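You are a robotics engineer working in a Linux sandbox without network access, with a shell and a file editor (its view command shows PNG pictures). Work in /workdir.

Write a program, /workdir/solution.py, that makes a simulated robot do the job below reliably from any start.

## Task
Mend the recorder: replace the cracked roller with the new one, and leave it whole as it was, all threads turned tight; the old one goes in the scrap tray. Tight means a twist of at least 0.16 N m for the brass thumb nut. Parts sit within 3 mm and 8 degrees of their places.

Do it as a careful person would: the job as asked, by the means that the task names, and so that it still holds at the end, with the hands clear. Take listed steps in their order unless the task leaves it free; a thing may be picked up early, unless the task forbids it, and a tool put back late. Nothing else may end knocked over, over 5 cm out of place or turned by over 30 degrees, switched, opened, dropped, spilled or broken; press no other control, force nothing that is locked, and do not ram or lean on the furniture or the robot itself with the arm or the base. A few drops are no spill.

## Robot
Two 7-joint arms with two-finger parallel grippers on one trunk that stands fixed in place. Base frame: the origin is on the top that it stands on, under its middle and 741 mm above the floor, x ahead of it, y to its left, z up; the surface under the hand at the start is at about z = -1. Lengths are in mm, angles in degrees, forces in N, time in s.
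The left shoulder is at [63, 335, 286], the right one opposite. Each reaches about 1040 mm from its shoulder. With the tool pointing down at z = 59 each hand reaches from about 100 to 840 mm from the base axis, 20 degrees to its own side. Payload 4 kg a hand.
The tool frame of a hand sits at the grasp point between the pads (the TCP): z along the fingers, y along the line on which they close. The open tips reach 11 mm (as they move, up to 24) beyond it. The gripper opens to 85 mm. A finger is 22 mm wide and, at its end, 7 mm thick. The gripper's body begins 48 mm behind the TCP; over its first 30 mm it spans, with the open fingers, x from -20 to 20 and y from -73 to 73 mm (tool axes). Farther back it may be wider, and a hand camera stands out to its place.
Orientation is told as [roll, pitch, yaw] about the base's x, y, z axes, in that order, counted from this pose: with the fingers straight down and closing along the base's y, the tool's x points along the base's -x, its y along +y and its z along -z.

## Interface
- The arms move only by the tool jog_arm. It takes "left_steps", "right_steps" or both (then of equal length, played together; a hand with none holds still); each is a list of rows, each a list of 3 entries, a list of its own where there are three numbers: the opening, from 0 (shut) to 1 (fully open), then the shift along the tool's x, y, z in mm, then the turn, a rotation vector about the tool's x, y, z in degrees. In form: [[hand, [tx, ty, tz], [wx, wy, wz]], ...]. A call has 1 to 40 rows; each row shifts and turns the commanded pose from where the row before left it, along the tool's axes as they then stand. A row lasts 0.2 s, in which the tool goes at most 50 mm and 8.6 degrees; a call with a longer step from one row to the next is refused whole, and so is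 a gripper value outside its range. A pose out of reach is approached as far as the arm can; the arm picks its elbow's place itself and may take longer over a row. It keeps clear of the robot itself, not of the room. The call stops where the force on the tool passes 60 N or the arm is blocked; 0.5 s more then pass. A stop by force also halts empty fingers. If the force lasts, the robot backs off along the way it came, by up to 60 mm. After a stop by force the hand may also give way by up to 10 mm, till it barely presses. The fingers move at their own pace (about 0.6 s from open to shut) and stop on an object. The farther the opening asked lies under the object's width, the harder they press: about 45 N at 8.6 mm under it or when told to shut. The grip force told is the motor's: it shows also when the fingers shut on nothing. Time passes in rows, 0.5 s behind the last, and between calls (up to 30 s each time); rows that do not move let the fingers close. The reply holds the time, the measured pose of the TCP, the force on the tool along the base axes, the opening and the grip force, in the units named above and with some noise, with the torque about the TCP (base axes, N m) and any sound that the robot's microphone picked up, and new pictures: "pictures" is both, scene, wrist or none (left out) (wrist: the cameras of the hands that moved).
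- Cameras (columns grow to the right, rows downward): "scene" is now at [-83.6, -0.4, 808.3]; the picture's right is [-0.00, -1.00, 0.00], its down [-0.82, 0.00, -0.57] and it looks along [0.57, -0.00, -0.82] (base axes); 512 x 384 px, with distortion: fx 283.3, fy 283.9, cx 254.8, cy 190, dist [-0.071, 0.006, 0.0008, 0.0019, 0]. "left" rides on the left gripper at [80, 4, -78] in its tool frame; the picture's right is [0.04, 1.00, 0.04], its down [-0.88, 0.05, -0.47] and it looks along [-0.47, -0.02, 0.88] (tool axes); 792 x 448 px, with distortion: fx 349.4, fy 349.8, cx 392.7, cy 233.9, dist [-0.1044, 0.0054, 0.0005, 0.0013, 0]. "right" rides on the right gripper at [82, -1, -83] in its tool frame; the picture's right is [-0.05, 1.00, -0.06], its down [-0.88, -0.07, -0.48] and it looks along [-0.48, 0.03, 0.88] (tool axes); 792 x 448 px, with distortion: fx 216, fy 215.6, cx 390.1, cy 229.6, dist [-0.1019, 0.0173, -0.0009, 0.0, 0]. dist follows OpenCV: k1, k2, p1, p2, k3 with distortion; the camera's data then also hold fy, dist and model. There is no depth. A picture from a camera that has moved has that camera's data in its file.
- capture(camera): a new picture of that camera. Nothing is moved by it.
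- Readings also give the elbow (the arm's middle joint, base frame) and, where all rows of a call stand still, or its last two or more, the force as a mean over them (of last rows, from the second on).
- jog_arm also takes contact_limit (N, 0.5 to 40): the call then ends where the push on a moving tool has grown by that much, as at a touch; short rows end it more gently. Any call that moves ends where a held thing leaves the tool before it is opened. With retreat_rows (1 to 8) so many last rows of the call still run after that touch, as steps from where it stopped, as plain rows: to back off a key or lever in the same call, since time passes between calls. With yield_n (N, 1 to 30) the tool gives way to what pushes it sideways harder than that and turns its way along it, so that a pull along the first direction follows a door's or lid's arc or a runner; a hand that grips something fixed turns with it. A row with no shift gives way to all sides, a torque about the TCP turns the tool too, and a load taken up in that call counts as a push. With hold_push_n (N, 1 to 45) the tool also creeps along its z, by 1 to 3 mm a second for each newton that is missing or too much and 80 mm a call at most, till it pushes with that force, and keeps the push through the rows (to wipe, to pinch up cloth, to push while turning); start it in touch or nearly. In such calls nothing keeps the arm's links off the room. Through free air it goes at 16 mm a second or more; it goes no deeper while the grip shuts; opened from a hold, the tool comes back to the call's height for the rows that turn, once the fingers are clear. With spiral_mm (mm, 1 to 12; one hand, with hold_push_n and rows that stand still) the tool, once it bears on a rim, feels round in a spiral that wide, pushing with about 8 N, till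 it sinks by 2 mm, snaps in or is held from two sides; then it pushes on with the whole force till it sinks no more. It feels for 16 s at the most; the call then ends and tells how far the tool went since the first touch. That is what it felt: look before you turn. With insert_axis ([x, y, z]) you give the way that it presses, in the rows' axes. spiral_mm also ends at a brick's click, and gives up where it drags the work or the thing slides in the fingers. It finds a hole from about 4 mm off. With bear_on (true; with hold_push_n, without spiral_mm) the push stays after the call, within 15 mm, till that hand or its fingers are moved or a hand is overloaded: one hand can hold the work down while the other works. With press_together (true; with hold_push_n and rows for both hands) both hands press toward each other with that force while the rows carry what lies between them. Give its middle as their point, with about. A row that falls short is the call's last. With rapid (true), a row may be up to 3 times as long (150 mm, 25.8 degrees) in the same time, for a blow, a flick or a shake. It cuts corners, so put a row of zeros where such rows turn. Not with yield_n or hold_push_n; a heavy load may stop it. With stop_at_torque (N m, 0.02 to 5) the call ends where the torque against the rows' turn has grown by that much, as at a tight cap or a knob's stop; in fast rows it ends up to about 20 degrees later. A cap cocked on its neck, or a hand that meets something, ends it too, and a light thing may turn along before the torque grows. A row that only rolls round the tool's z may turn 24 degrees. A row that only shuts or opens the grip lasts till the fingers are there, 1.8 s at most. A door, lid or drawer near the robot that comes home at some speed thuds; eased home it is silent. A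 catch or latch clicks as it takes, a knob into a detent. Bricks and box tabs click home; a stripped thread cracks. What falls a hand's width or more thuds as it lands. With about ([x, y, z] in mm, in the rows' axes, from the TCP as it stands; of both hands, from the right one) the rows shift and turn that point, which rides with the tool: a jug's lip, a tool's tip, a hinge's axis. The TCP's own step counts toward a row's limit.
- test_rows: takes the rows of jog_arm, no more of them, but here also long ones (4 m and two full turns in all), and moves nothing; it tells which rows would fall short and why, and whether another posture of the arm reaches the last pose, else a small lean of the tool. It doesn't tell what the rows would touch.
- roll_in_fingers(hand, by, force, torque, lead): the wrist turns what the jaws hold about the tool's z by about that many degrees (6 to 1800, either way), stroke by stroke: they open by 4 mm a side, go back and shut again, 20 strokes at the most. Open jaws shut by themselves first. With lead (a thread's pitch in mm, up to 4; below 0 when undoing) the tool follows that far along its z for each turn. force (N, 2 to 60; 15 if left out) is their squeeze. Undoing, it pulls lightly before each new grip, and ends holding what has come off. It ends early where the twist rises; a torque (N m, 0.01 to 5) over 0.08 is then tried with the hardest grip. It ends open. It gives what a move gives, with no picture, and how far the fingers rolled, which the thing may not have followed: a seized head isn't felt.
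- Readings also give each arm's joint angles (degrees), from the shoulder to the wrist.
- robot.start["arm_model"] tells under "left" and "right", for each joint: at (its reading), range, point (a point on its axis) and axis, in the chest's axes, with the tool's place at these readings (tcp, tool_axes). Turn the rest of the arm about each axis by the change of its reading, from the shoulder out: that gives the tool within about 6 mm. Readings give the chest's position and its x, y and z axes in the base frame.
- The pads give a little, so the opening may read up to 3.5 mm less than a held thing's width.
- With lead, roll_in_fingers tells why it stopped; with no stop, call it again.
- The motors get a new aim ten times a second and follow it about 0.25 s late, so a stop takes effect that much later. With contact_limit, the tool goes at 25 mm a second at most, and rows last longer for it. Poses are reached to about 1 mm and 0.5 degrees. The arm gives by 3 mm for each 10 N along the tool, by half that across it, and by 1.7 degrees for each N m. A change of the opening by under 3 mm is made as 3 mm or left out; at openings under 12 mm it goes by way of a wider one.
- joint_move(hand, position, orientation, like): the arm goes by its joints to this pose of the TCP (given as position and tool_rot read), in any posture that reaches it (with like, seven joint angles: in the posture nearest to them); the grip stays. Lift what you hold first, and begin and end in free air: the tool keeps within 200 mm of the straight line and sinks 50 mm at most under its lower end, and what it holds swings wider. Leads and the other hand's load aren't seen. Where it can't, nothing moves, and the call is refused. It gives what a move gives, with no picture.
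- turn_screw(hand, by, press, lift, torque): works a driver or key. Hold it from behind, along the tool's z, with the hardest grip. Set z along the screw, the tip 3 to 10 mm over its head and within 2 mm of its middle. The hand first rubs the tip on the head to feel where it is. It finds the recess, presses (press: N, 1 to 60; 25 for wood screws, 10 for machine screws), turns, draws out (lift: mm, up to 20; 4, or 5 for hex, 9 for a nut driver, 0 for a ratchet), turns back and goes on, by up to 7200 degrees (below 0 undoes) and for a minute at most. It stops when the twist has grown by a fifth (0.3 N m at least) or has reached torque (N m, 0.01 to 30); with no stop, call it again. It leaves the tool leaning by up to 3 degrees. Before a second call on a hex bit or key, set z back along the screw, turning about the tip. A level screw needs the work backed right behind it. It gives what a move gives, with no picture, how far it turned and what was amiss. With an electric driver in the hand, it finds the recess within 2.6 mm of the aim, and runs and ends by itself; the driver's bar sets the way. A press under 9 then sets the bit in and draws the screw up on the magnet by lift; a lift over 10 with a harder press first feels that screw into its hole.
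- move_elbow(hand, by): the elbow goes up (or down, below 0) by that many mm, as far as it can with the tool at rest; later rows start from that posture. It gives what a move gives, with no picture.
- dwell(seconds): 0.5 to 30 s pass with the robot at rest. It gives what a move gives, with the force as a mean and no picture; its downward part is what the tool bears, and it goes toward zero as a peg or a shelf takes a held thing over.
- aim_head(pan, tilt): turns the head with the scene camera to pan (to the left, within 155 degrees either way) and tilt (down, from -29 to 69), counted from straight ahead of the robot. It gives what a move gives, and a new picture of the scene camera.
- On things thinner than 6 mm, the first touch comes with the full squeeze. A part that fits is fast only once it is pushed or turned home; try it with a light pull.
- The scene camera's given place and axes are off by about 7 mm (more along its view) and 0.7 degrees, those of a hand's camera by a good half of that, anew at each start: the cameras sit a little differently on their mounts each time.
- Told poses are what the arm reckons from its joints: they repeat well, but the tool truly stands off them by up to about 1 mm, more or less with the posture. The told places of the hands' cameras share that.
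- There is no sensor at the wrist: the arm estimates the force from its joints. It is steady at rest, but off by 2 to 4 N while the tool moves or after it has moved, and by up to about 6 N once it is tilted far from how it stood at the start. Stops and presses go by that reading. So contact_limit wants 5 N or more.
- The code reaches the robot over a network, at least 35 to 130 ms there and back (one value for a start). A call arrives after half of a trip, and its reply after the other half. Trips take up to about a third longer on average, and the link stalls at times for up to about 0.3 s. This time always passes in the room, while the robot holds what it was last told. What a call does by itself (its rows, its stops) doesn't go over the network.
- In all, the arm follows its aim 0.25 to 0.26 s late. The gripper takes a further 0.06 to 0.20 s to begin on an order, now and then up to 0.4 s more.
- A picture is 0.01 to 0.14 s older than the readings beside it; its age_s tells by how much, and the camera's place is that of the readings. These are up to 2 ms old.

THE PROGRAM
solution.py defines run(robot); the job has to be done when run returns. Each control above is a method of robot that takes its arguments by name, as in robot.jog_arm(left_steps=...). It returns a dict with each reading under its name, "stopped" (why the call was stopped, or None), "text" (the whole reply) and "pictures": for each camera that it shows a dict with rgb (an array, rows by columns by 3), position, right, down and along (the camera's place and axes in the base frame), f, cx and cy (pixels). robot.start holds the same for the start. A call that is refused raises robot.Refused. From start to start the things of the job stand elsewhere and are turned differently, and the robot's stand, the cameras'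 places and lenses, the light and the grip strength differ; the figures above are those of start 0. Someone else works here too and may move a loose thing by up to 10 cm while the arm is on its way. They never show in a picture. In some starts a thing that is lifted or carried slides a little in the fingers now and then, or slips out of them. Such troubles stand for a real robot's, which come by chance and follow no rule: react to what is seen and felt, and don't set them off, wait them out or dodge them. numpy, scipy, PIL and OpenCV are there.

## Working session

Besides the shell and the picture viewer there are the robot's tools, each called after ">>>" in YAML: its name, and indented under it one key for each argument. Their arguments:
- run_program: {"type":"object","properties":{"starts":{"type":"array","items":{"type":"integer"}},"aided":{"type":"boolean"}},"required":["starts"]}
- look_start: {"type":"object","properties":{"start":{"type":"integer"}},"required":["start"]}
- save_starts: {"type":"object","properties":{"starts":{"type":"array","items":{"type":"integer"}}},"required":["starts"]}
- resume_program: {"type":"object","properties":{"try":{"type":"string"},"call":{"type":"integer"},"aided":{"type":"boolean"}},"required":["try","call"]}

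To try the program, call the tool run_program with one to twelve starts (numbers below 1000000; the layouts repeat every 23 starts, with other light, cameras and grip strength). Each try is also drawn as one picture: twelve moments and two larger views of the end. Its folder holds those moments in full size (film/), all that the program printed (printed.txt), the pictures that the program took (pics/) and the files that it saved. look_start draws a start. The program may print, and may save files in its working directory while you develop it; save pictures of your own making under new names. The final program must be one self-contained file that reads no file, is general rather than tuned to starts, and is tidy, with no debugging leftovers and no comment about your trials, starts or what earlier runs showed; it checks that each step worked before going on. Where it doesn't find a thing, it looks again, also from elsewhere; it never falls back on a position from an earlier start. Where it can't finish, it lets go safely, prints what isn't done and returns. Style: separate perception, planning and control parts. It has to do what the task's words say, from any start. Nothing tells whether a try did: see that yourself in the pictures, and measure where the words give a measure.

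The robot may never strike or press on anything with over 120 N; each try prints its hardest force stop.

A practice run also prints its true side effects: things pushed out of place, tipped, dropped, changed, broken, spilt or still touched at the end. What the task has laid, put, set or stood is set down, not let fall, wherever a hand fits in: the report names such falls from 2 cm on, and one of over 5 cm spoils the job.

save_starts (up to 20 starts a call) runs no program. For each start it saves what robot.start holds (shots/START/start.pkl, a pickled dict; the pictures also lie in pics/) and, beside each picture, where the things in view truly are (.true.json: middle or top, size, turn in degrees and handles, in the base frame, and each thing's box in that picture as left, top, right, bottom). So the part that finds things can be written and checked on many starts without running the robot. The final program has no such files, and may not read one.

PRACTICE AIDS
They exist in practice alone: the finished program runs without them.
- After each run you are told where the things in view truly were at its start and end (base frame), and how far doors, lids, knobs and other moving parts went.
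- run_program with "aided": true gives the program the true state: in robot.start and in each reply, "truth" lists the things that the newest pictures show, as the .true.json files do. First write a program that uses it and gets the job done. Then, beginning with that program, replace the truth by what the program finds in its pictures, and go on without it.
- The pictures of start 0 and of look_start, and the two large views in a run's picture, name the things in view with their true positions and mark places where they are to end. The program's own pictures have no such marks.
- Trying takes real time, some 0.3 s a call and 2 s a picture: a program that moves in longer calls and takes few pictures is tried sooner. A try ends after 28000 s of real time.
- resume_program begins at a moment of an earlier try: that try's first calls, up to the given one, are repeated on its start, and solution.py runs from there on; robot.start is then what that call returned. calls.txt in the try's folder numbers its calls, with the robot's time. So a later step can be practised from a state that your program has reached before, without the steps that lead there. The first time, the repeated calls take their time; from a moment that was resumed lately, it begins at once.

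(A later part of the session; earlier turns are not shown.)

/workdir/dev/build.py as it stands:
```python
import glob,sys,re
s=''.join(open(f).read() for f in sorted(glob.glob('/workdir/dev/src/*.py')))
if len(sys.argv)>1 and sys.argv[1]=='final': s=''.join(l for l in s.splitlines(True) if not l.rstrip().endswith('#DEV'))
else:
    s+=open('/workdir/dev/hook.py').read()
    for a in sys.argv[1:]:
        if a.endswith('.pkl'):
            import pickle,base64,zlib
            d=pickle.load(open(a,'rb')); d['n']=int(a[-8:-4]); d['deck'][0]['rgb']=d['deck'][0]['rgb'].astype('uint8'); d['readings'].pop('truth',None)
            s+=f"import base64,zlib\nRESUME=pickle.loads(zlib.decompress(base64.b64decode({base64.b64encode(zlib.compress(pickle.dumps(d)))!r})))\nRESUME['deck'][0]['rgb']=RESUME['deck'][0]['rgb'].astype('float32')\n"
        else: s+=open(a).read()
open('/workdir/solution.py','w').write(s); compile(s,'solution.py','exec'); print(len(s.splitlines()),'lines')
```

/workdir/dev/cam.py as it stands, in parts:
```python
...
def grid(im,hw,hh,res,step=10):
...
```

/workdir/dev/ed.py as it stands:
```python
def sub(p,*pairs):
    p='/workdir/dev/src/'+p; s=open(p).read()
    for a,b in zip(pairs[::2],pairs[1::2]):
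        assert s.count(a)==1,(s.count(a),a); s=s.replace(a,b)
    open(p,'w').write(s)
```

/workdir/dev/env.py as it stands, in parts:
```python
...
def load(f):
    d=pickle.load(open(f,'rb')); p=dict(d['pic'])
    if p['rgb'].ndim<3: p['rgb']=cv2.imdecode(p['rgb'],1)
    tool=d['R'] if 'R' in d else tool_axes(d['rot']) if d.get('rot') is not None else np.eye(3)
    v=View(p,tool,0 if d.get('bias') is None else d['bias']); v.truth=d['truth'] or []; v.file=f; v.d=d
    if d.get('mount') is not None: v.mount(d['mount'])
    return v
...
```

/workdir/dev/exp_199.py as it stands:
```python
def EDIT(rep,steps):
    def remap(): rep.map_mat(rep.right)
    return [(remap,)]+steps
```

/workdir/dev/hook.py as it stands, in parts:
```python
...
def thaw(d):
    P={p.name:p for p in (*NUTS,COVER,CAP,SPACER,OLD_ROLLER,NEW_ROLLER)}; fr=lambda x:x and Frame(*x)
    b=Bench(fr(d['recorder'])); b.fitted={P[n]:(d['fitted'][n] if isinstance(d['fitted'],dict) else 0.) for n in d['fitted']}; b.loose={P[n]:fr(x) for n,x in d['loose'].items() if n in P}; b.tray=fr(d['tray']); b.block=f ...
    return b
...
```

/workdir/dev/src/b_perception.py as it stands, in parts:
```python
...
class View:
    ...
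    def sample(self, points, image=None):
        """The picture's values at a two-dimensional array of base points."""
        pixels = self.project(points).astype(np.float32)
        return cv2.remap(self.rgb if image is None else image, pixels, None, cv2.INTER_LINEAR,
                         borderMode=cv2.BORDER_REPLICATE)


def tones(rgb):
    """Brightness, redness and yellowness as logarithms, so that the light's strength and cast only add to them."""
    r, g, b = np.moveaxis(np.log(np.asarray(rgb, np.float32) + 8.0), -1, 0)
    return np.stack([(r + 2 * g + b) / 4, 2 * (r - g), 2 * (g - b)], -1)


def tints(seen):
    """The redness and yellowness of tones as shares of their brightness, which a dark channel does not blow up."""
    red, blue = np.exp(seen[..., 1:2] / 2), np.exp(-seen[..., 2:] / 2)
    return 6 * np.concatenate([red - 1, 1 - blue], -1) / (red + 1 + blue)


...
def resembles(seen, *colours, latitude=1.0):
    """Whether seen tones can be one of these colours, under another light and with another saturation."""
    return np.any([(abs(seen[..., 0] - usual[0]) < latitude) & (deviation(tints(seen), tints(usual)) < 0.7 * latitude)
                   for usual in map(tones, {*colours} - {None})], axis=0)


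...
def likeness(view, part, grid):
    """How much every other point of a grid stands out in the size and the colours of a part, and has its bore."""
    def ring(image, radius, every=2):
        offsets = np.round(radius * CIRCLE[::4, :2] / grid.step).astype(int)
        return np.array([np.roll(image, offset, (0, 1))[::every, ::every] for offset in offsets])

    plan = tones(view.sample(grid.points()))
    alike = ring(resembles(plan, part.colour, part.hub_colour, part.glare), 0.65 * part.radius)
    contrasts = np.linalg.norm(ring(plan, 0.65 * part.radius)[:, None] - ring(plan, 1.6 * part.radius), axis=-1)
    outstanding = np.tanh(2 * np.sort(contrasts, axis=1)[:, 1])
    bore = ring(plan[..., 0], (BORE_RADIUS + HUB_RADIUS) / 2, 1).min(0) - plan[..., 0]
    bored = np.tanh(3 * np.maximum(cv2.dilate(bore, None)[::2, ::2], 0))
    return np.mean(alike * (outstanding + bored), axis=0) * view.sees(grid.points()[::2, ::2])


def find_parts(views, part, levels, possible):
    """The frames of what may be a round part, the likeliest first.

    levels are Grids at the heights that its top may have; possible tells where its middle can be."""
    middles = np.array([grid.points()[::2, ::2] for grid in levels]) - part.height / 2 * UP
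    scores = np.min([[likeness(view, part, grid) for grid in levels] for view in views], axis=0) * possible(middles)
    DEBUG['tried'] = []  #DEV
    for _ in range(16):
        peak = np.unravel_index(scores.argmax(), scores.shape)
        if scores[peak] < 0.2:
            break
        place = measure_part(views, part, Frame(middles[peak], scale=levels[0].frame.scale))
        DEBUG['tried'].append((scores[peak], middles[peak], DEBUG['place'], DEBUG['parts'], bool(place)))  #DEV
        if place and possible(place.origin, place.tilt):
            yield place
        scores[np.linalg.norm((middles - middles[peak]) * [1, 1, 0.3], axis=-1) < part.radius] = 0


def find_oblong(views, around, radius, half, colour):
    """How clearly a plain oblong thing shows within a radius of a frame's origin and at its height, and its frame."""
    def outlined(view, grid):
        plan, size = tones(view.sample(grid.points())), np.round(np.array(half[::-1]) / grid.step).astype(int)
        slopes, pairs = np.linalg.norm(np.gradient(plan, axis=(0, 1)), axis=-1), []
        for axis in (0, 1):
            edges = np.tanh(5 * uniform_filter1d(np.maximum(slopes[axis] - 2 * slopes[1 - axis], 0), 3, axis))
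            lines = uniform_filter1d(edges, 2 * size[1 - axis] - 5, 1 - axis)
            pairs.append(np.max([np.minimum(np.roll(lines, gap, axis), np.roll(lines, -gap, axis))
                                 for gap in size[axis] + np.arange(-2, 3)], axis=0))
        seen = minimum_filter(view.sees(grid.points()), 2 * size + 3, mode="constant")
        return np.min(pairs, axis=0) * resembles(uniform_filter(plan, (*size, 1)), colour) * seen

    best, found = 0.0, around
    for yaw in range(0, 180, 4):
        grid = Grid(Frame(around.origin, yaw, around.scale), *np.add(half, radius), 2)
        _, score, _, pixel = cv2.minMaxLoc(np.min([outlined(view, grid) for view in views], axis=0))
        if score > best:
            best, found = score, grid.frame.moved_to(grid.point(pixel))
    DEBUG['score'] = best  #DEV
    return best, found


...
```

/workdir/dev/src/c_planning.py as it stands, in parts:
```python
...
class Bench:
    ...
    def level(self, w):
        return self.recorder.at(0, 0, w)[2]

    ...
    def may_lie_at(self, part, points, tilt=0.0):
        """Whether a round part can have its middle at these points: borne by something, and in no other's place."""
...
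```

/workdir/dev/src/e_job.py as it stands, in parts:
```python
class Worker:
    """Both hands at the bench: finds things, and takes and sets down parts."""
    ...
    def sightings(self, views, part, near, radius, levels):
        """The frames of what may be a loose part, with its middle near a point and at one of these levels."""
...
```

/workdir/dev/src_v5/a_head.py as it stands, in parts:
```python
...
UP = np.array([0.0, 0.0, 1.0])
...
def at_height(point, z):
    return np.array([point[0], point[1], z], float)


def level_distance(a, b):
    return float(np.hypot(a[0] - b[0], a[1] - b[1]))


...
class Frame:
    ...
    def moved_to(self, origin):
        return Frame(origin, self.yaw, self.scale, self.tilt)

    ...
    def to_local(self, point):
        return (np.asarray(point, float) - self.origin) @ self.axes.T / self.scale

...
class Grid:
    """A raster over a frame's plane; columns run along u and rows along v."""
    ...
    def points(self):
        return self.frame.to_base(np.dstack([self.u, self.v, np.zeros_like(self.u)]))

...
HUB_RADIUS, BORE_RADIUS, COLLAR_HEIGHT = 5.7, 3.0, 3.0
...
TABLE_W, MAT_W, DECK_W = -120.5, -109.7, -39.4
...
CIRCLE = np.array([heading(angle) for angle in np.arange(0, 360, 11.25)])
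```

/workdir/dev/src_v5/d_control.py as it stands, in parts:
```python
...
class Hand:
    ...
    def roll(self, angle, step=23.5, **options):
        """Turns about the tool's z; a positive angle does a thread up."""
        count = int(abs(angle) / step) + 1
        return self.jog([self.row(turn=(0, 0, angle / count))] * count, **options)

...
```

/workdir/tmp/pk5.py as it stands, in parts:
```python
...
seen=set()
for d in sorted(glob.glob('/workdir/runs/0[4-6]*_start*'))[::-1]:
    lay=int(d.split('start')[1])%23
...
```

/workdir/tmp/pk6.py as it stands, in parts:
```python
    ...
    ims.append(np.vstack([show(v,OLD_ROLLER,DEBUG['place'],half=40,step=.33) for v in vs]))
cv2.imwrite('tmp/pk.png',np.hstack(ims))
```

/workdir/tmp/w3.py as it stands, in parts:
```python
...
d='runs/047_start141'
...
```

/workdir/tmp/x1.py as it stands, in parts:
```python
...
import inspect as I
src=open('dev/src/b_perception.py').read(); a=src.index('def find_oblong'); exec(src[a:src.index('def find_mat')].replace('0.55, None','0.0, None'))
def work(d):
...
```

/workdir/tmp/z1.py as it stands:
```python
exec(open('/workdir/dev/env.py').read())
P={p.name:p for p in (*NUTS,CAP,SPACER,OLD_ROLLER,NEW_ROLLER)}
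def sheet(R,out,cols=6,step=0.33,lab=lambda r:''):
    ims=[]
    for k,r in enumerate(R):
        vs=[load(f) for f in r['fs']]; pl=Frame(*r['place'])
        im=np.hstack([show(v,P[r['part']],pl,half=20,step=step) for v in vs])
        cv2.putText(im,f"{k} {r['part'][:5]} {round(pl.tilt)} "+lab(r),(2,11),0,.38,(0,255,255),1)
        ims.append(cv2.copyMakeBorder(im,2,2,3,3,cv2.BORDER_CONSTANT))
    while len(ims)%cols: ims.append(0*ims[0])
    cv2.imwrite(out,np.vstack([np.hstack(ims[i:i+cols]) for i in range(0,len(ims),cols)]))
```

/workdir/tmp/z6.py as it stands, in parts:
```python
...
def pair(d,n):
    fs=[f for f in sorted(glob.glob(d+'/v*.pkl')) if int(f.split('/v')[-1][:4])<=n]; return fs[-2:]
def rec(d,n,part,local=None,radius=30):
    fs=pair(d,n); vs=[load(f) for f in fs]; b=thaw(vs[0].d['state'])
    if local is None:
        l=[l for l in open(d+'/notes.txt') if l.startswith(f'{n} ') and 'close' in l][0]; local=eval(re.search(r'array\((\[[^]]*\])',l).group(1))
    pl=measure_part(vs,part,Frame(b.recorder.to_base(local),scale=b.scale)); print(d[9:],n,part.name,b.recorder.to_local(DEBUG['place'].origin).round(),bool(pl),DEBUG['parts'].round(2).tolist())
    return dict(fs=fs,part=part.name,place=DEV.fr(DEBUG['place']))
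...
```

```bash
cd /workdir && cat > tmp/rk1.py <<'E'
exec(open('/workdir/tmp/z6.py').read())
cv2.setNumThreads(1)
C=pickle.load(open('tmp/rank.pkl','rb'))
C=[x for k,x in enumerate(C) if 30<x['tilt']<150 or (x['w']>-60 and k%2==0) or k%5==0]
def cues(view,part,grid):
    def ring(image, radius, every=2):
        offsets = np.round(radius * CIRCLE[::4, :2] / grid.step).astype(int)
        return np.array([np.roll(image, offset, (0, 1))[::every, ::every] for offset in offsets])
    plan = tones(view.sample(grid.points()))
    res=resembles(plan, part.colour, part.hub_colour, part.glare)
    alike = ring(res, 0.65 * part.radius)
    contrasts = np.linalg.norm(ring(plan, 0.65 * part.radius)[:, None] - ring(plan, 1.6 * part.radius), axis=-1)
    outstanding = np.tanh(2 * np.sort(contrasts, axis=1)[:, 1])
    bore = ring(plan[..., 0], (BORE_RADIUS + HUB_RADIUS) / 2, 1).min(0) - plan[..., 0]
    bored = np.tanh(3 * np.maximum(cv2.dilate(bore, None)[::2, ::2], 0))
    sees=view.sees(grid.points()[::2, ::2])
    old=np.mean(alike * (outstanding + bored), axis=0) * sees
    usual=tones(part.colour)
    off=np.hypot(np.linalg.norm(tints(plan)-tints(usual),axis=-1),plan[...,0]-usual[0]).astype(np.float32)
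    blob=np.maximum(np.sort(ring(off,1.6*part.radius),0)[1]-cv2.blur(off,(7,7))[::2,::2],0)*sees
    return old,blob
def rank(s,M,T,part):
    s=s.copy()
    for k in range(30):
        p=np.unravel_index(s.argmax(),s.shape)
        if s[p]<=0.05: break
        if level_distance(M[p],T)<6.5 and abs(M[p][2]-T[2])<13: return k
        s[np.linalg.norm((M-M[p])*np.float32([1,1,.3]),axis=-1)<part.radius]=0
    return 99
def one(x):
    vs=[load(f) for f in x['fs']]; b=thaw(vs[0].d['state']); part=P[x['part']]
    gs=[Grid(b.recorder.moved_to(at_height(x['c'],z+part.height)),160,160,1.5) for z in np.arange(b.level(TABLE_W),b.level(15),6)]
    M=np.array([g.points()[::2,::2] for g in gs])-part.height/2*UP
    q=np.array([[cues(v,part,g) for g in gs] for v in vs]).transpose(2,0,1,3,4)*b.may_lie_at(part,M)
    M=M.astype(np.float32); old,blob=q
    V=[old.min(0),blob.min(0),(old+blob).min(0),(old+2*blob).min(0),(old+np.tanh(2*blob)).min(0),(old*(1+2*blob)).min(0)]
    return x['part'],30<x['tilt']<150,[rank(s,M,x['T'],part) for s in V],x['fs'][1]
from multiprocessing import Pool
R=Pool(2).map(one,C,4); pickle.dump(R,open('tmp/rank_res.pkl','wb'))
for key in sorted({(r[0][-3:] if 'nut' in r[0] else r[0],r[1]) for r in R}):
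    a=np.array([r[2] for r in R if (r[0][-3:] if 'nut' in r[0] else r[0],r[1])==key])
    print(key,len(a),'miss16',(a>=16).sum(0),'not top3',(a>=3).sum(0),'union miss',((a[:,0]>=16)&(a[:,1]>=4)).sum())
E
time OMP_NUM_THREADS=1 OPENBLAS_NUM_THREADS=1 timeout 570 python tmp/rk1.py
```

```text
('cap', False) 19 miss16 [0 0 0 0 0 0] not top3 [1 2 2 2 1 2] union miss 0
('cap', True) 29 miss16 [0 1 2 2 1 1] not top3 [5 1 2 2 4 4] union miss 0
('cracked roller', False) 20 miss16 [1 4 0 0 0 0] not top3 [1 6 0 0 0 0] union miss 0
('cracked roller', True) 12 miss16 [7 1 2 1 2 2] not top3 [9 2 7 3 4 4] union miss 1
('new roller', False) 44 miss16 [ 4 34  2  2  1  2] not top3 [ 6 40  2 11  2  4] union miss 2
('new roller', True) 6 miss16 [4 2 4 3 4 3] not top3 [4 2 4 3 4 3] union miss 2
('nut', False) 59 miss16 [ 3 13  2  3  2  2] not top3 [ 9 31 10 11  8 10] union miss 2
('nut', True) 89 miss16 [39  9 23 19 27 22] not top3 [61 21 32 29 36 31] union miss 9
('spacer', False) 39 miss16 [ 5 29  7  8  8  7] not top3 [10 32 10 15 14 11] union miss 5
('spacer', True) 12 miss16 [12  8  9  8  8  9] not top3 [12  8 12 11 11 12] union miss 8
real	4m35.211s
user	8m56.893s
sys	0m7.951s
```

```bash
cd /workdir && python - <<'E'
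exec(open('dev/ed.py').read())
sub('b_perception.py','''    """How much every other point of a grid stands out in the size and the colours of a part, and has its bore."""
''','''    """How much every other point of a grid stands out like a part's face, with its bore, and like its plain side."""
''','''    plan = tones(view.sample(grid.points()))
    alike = ring(''','''    plan, usual = tones(view.sample(grid.points())), tones(part.colour)
    alike = ring(''','''    return np.mean(alike * (outstanding + bored), axis=0) * view.sees(grid.points()[::2, ::2])
''','''    unlike = np.hypot(np.linalg.norm(tints(plan) - tints(usual), axis=-1), plan[..., 0] - usual[0])
    side = np.sort(ring(unlike, 1.6 * part.radius), axis=0)[1] - cv2.blur(unlike, (7, 7))[::2, ::2]
    return np.array([np.mean(alike * (outstanding + bored), axis=0), side]) * view.sees(grid.points()[::2, ::2])
''','''    scores = np.min([[likeness(view, part, grid) for grid in levels] for view in views], axis=0) * possible(middles)
''','''    likenesses = np.min([[likeness(view, part, grid) for grid in levels] for view in views], axis=0)
    faces, sides = likenesses.swapaxes(0, 1) * possible(middles)
''','''    for _ in range(16):
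        peak = np.unravel_index(scores.argmax(), scores.shape)
        if scores[peak] < 0.2:
            break
''','''    for scores in [faces] * 16 + [sides] * 6:
        peak = np.unravel_index(scores.argmax(), scores.shape)
        if scores[peak] < (0.2 if scores is faces else 0.08):
            continue
''')
E
cat > tmp/rk2.py <<'E'
exec(open('/workdir/tmp/z6.py').read())
cv2.setNumThreads(1)
C=[]
for d in sorted(glob.glob('runs/0[4-6]*_start*')):
    if not os.path.exists(d+'/notes.txt'): continue
    L=open(d+'/notes.txt').read().splitlines()
    for l,nx in zip(L,L[1:]+['']):
        m=re.match(r"(\d+) \d+ search (.*?) None (?:\('true', array\((\[[^]]*\])\), (\d+)\))?",l)
        if m and m[2] in P and ' lead ' not in nx: C.append((d,int(m[1]),m[2],m[3] and eval(m[3]),m[4]))
print(len(C),flush=True)
def one(x):
    d,n,name,T,tilt=x; part=P[name]
    vs=[load(f) for f in pair(d,n)]; w=Worker.__new__(Worker); w.bench=b=thaw(vs[0].d['state'])
    c=np.mean([v.position+v.axes[2]*(b.mat_z-v.position[2])/v.axes[2,2] for v in vs],0)
    out=list(w.sightings(vs,part,c,160,np.arange(b.level(TABLE_W),b.level(15),6)+part.height/2))
    R=[]
    for pl in out:
        loc=b.recorder.to_local(pl.origin); good=T is not None and level_distance(loc,T)<10
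        R.append(dict(fs=pair(d,n),part=name,place=DEV.fr(pl),good=good,lab=f'{d[9:]} {n} {name} {loc.round()} {round(pl.tilt)} {T} {tilt}'))
    return R
src=open('/workdir/dev/src/b_perception.py').read(); i=src.index('def find_parts'); j=src.index('def find_oblong')
exec(src[i:j].replace('[faces] * 16 + ',''))
from multiprocessing import Pool
R=sum(Pool(2).map(one,C,2),[]); pickle.dump(R,open('tmp/rk2.pkl','wb'))
for r in R: print('GOOD' if r['good'] else 'false',r['lab'])
F=[r for r in R if not r['good']]
if F: sheet(F[:30],'tmp/pk.png',cols=5)
E
time OMP_NUM_THREADS=1 OPENBLAS_NUM_THREADS=1 python tmp/rk2.py 2>&1 | tail -70
```

```text
169
GOOD start13 1083 cracked roller [ 61.  22. -28.] 88 [60.0, 21.0, -28.0] 90
GOOD start13 1101 cracked roller [ 62.  22. -28.] 89 [60.0, 21.0, -28.0] 90
GOOD start13 1101 cracked roller [ 64.  27. -16.] 88 [60.0, 21.0, -28.0] 90
GOOD start13 1101 cracked roller [ 62.  22. -28.] 89 [60.0, 21.0, -28.0] 90
GOOD start13 1182 new roller [-74. -24. -34.] 0 [-74.0, -24.0, -33.0] 0
GOOD start18 436 right nut [ 58. -33. -30.] 89 [58.0, -34.0, -28.0] 90
GOOD start18 519 right nut [ 58. -33. -31.] 90 [58.0, -34.0, -28.0] 90
GOOD start18 697 right nut [ 59. -33. -32.] 87 [58.0, -34.0, -28.0] 90
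GOOD start18 697 right nut [ 58. -33. -30.] 90 [58.0, -34.0, -28.0] 90
GOOD start18 697 right nut [ 58. -33. -30.] 89 [58.0, -34.0, -28.0] 90
GOOD start2 840 cracked roller [220. -77. -99.] 81 [220.0, -76.0, -98.0] 90
GOOD start2 853 cracked roller [220. -77. -99.] 85 [220.0, -76.0, -98.0] 90
GOOD start2 853 cracked roller [220. -76. -96.] 86 [220.0, -76.0, -98.0] 90
GOOD start2 858 cracked roller [220. -75. -99.] 81 [220.0, -76.0, -98.0] 90
GOOD start2 858 cracked roller [220. -76. -92.] 82 [220.0, -76.0, -98.0] 90
GOOD start2 873 cracked roller [219. -76. -99.] 85 [220.0, -76.0, -98.0] 90
GOOD start2 873 cracked roller [ 221.  -79. -101.] 0 [220.0, -76.0, -98.0] 90
false start2 880 cracked roller [-235.  -64. -121.] 74 [220.0, -76.0, -98.0] 90
false start2 880 cracked roller [-236.  -66. -125.] 67 [220.0, -76.0, -98.0] 90
false start3 527 spacer [208.  41. -71.] 52 [128.0, -18.0, -35.0] 0
GOOD start5 326 left nut [ 152.  -51. -101.] 86 [153.0, -49.0, -99.0] 90
GOOD start5 326 left nut [ 152.  -51. -101.] 86 [153.0, -49.0, -99.0] 90
GOOD start5 467 left nut [ 155.  -51. -103.] 180 [153.0, -49.0, -99.0] 90
GOOD start5 503 left nut [ 155.  -51. -103.] 180 [153.0, -49.0, -99.0] 90
false start5 1115 cracked roller [ 192.  -23. -104.] 0 [176.0, -39.0, -104.0] 0
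false start5 1115 cracked roller [184. -24. -92.] 0 [176.0, -39.0, -104.0] 0
false start5 1153 cracked roller [-471. -152.  -88.] 0 [176.0, -39.0, -104.0] 0
false start5 1575 new roller [ 410. -220. -116.] 55 [-396.0, 176.0, -852.0] 90
GOOD start8 1002 cracked roller [ 71. -14. -35.] 0 [71.0, -15.0, -34.0] 0
GOOD start100 464 spacer [ 240. -210. -106.] 0 [239.0, -211.0, -106.0] 0
GOOD start100 464 spacer [ 240. -209. -105.] 0 [239.0, -211.0, -106.0] 0
GOOD start100 477 spacer [ 240. -210. -105.] 0 [239.0, -211.0, -106.0] 0
GOOD start100 477 spacer [ 240. -210. -105.] 0 [239.0, -211.0, -106.0] 0
GOOD start100 477 spacer [ 240. -210. -105.] 0 [239.0, -211.0, -106.0] 0
GOOD start100 482 spacer [ 240. -211. -109.] 0 [239.0, -211.0, -106.0] 0
GOOD start100 482 spacer [ 240. -210. -106.] 0 [239.0, -211.0, -106.0] 0
false start100 487 spacer [ 418. -178. -116.] 60 [239.0, -211.0, -106.0] 0
false start100 487 spacer [ 418. -178. -116.] 60 [239.0, -211.0, -106.0] 0
false start100 487 spacer [ 418. -177. -116.] 60 [239.0, -211.0, -106.0] 0
GOOD start100 487 spacer [ 241. -206. -102.] 0 [239.0, -211.0, -106.0] 0
GOOD start100 849 spacer [ 240. -210. -107.] 0 [240.0, -210.0, -106.0] 0
GOOD start100 849 spacer [ 240. -210. -107.] 0 [240.0, -210.0, -106.0] 0
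GOOD start100 854 spacer [ 240. -209. -105.] 0 [240.0, -210.0, -106.0] 0
GOOD start100 854 spacer [ 240. -210. -107.] 0 [240.0, -210.0, -106.0] 0
false start100 868 spacer [ 418. -177. -117.] 67 [240.0, -210.0, -106.0] 0
false start100 868 spacer [ 418. -177. -117.] 67 [240.0, -210.0, -106.0] 0
false start100 868 spacer [ 419. -180. -121.] 66 [240.0, -210.0, -106.0] 0
GOOD start100 868 spacer [ 243. -205. -100.] 0 [240.0, -210.0, -106.0] 0
GOOD start126 920 left nut [165. -98. -88.] 89 [162.0, -97.0, -98.0] 90
GOOD start128 1060 left nut [ 83. -17. -29.] 76 [83.0, -18.0, -28.0] 90
GOOD start180 375 right nut [ 54. -32. -30.] 180 [55.0, -33.0, -30.0] 39
GOOD start180 375 right nut [ 55. -32. -31.] 180 [55.0, -33.0, -30.0] 39
GOOD start180 473 right nut [ 54. -32. -30.] 180 [55.0, -33.0, -30.0] 39
GOOD start199 372 cracked roller [-42. -26. -28.] 89 [-42.0, -25.0, -28.0] 90
GOOD start199 372 cracked roller [-42. -26. -28.] 89 [-42.0, -25.0, -28.0] 90
GOOD start199 387 cracked roller [-41. -26. -26.] 88 [-42.0, -25.0, -28.0] 90
GOOD start199 394 cracked roller [-43. -29. -28.] 0 [-42.0, -25.0, -28.0] 90
GOOD start199 394 cracked roller [-44. -30. -29.] 0 [-42.0, -25.0, -28.0] 90
GOOD start199 394 cracked roller [-41. -26. -26.] 83 [-42.0, -25.0, -28.0] 90
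GOOD start199 394 cracked roller [-43. -29. -28.] 0 [-42.0, -25.0, -28.0] 90
false start199 401 cracked roller [-153. -111.  -49.] 52 [-42.0, -25.0, -28.0] 90
real	6m33.263s
user	12m53.911s
sys	0m3.448s
```

View /workdir/tmp/pk.png

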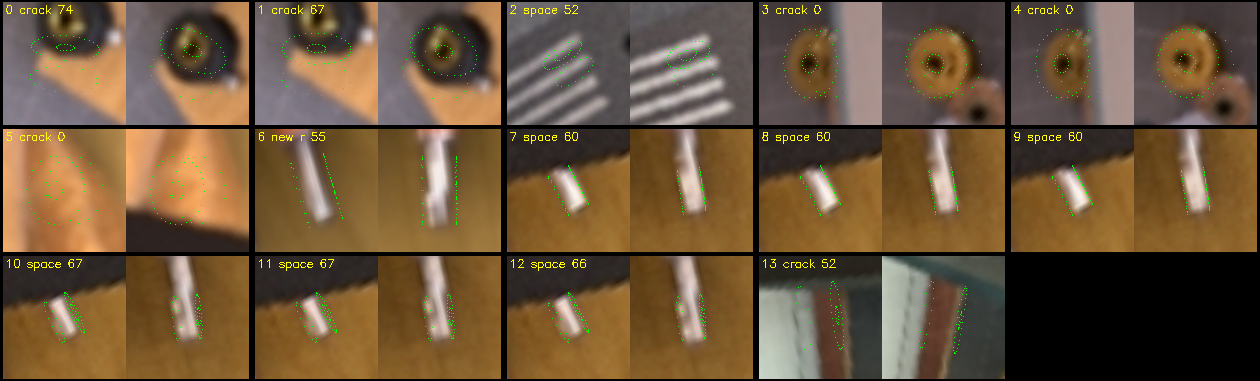

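```bash
cd /workdir && python dev/build.py tmp/state0334.pkl dev/exp_199.py
```

```text
1738 lines
```

>>> resume_program:
  try: "059_start199"
  call: 334
  aided: true

```text
start 199: the program ran to its end; ended at 1844 s after 927 calls; force stops 0; side effects: none; picture: runs/062_start199/film.png
truly, at the start (base frame, mm): new roller middle [634.0, -91.0, 17.0], turned -167.0 degrees; head cover middle [517.0, -5.0, 104.0], turned 87.0 degrees; brass thumb nut middle [514.0, -59.0, 130.0], turned 87.0 degrees; brass thumb nut middle [520.0, 48.0, 130.0], turned 87.0 degrees; reel scrap top [435.0, -219.0, 15.0], turned 174.0 degrees; recorder leaflet middle [214.0, -32.0, 129.0], turned 93.0 degrees; reel tape recorder middle [457.0, -2.0, 72.0], turned 87.0 degrees; scrap tray middle [435.0, -219.0, 22.0], turned 174.0 degrees; recorder project board middle [500.0, 0.0, 12.0], turned 88.0 degrees
truly, at the end (base frame, mm): head cover middle [517.0, -6.0, 104.0], turned 86.0 degrees; brass thumb nut middle [514.0, -59.0, 130.0], turned 136.0 degrees; brass thumb nut middle [521.0, 49.0, 130.0], turned -61.0 degrees; cracked roller middle [435.0, -217.0, 21.0], turned 125.0 degrees; reel scrap top [435.0, -219.0, 15.0], turned 174.0 degrees; red patch plug middle [447.0, 425.0, 6.0], turned 104.0 degrees; red patch plug middle [425.0, 487.0, 6.0], turned 136.0 degrees; orange patch plug middle [369.0, 446.0, 6.0], turned -10.0 degrees; tour t-shirt middle [263.0, -478.0, 34.0], its own corners (two of the hem, then the upper outer ends) [[241.0, -417.0, 1.0], [286.0, -470.0, 1.0], [248.0, -583.0, 1.0], [223.0, -501.0, 0.0]], the middle of its top edge [241.0, -493.0, 76.0], 17% lying open; orange patch plug middle [333.0, 447.0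, 6.0], turned -167.0 degrees; red patch lead middle [431.0, 546.0, 5.0]; orange patch lead middle [354.0, 555.0, 2.0]; scrap tray middle [435.0, -219.0, 22.0], turned 174.0 degrees
The new roller is in, the recorder is whole again and the cracked roller is in the scrap tray.
```

```bash
cd /workdir && python dev/audit.py 'runs/062_*'; head -24 runs/062_start199/notes.txt | cut -c1-170; python dev/build.py final; awk 'length>120' solution.py | wc -l; grep -n "DEV\|DEBUG\|truth\|open(\|pickle" solution.py; cp solution.py dev/final_v4.py; cp -r dev/src dev/src_v6
```

```text
062_start199 ['10:0.349', '12:0.319'] new 0.6/0 spa 0.9/0 cap 0.8/0 | snap | 362 scrap cracked roller: ers did not get hold of it
336 612 == 6 remap
339 616 == 7 scrap cracked roller
344 624 follow (array([0.51, 0.09, 0.  ]), 0.0)
351 634 slabs (array([ 434.65, -217.89]), 176.0) ([435.0, -219.0, 22.0], 174.0) [-224.58   15.15]
351 634 tray 0.94 0
360 650 pick failed False 18.3 [-0.61 -0.08 -0.25]
362 653 SETBACK Setback('the fingers did not get hold of it') persist>scrap>fetch>pick_up>take_hold
373 670 search cracked roller None ('true', array([-42., -25., -28.]), 90) 0
373 670  lead cracked roller (array([-42., -26., -29.]), 90) ('true', array([-1.3 ,  0.45, -0.72]), 90) 17
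381 694 close cracked roller (array([-42., -26., -28.]), 89) ('true', array([-1.37,  0.66, -0.57]), 90) 3
387 702 tray 0.94 0
393 710 close cracked roller (array([-42., -27., -30.]), 89) ('true', array([-1.8 ,  0.63, -2.4 ]), 90) 1
402 721 picked cracked roller r w 22.8 [-0.52  0.   20.8 ] -89 (array([ 1.84,  0.25, -2.4 ]), 90)
409 735 set down cracked roller [-291.76  -14.68] [  0.  55. 289.] True [-1.16 -0.68 -0.87]
416 745 close cracked roller (array([-299.,  -15., -105.]), 0) ('true', array([ 0.22,  0.3 , -0.92]), 180) 1
425 755 picked cracked roller r w 22.5 [ 0.1   0.   20.64] 0 (array([-0.29,  0.79, -0.44]), 180)
432 768 set down cracked roller [-211.39  -67.78] [  0.   0. 107.] True [ 0.04  0.56 -0.42]
440 778 tray 0.94 0
440 778 in tray cracked roller (array([-210.,  -68.,  -98.]), 0) ('true', array([-0.16,  0.24,  1.71]), 180) 1
440 778 == 8 fit new roller
452 801 close new roller (array([ -76.,  119., -105.]), 0) ('true', array([ 0.36,  0.47, -1.54]), 0) 1
458 809 picked new roller r w 22.8 [ 0.2  -0.   20.54] 0 (array([-0.64,  0.22, -0.44]), 0)
464 816 over the post new roller r w 22.8 [ 0.2  -0.   20.54] 0 (array([-0.46, -0.09, -0.84]), 0)
466 823 put on new roller True [ 0.43 -0.53 -0.12]
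1607 lines
0
```

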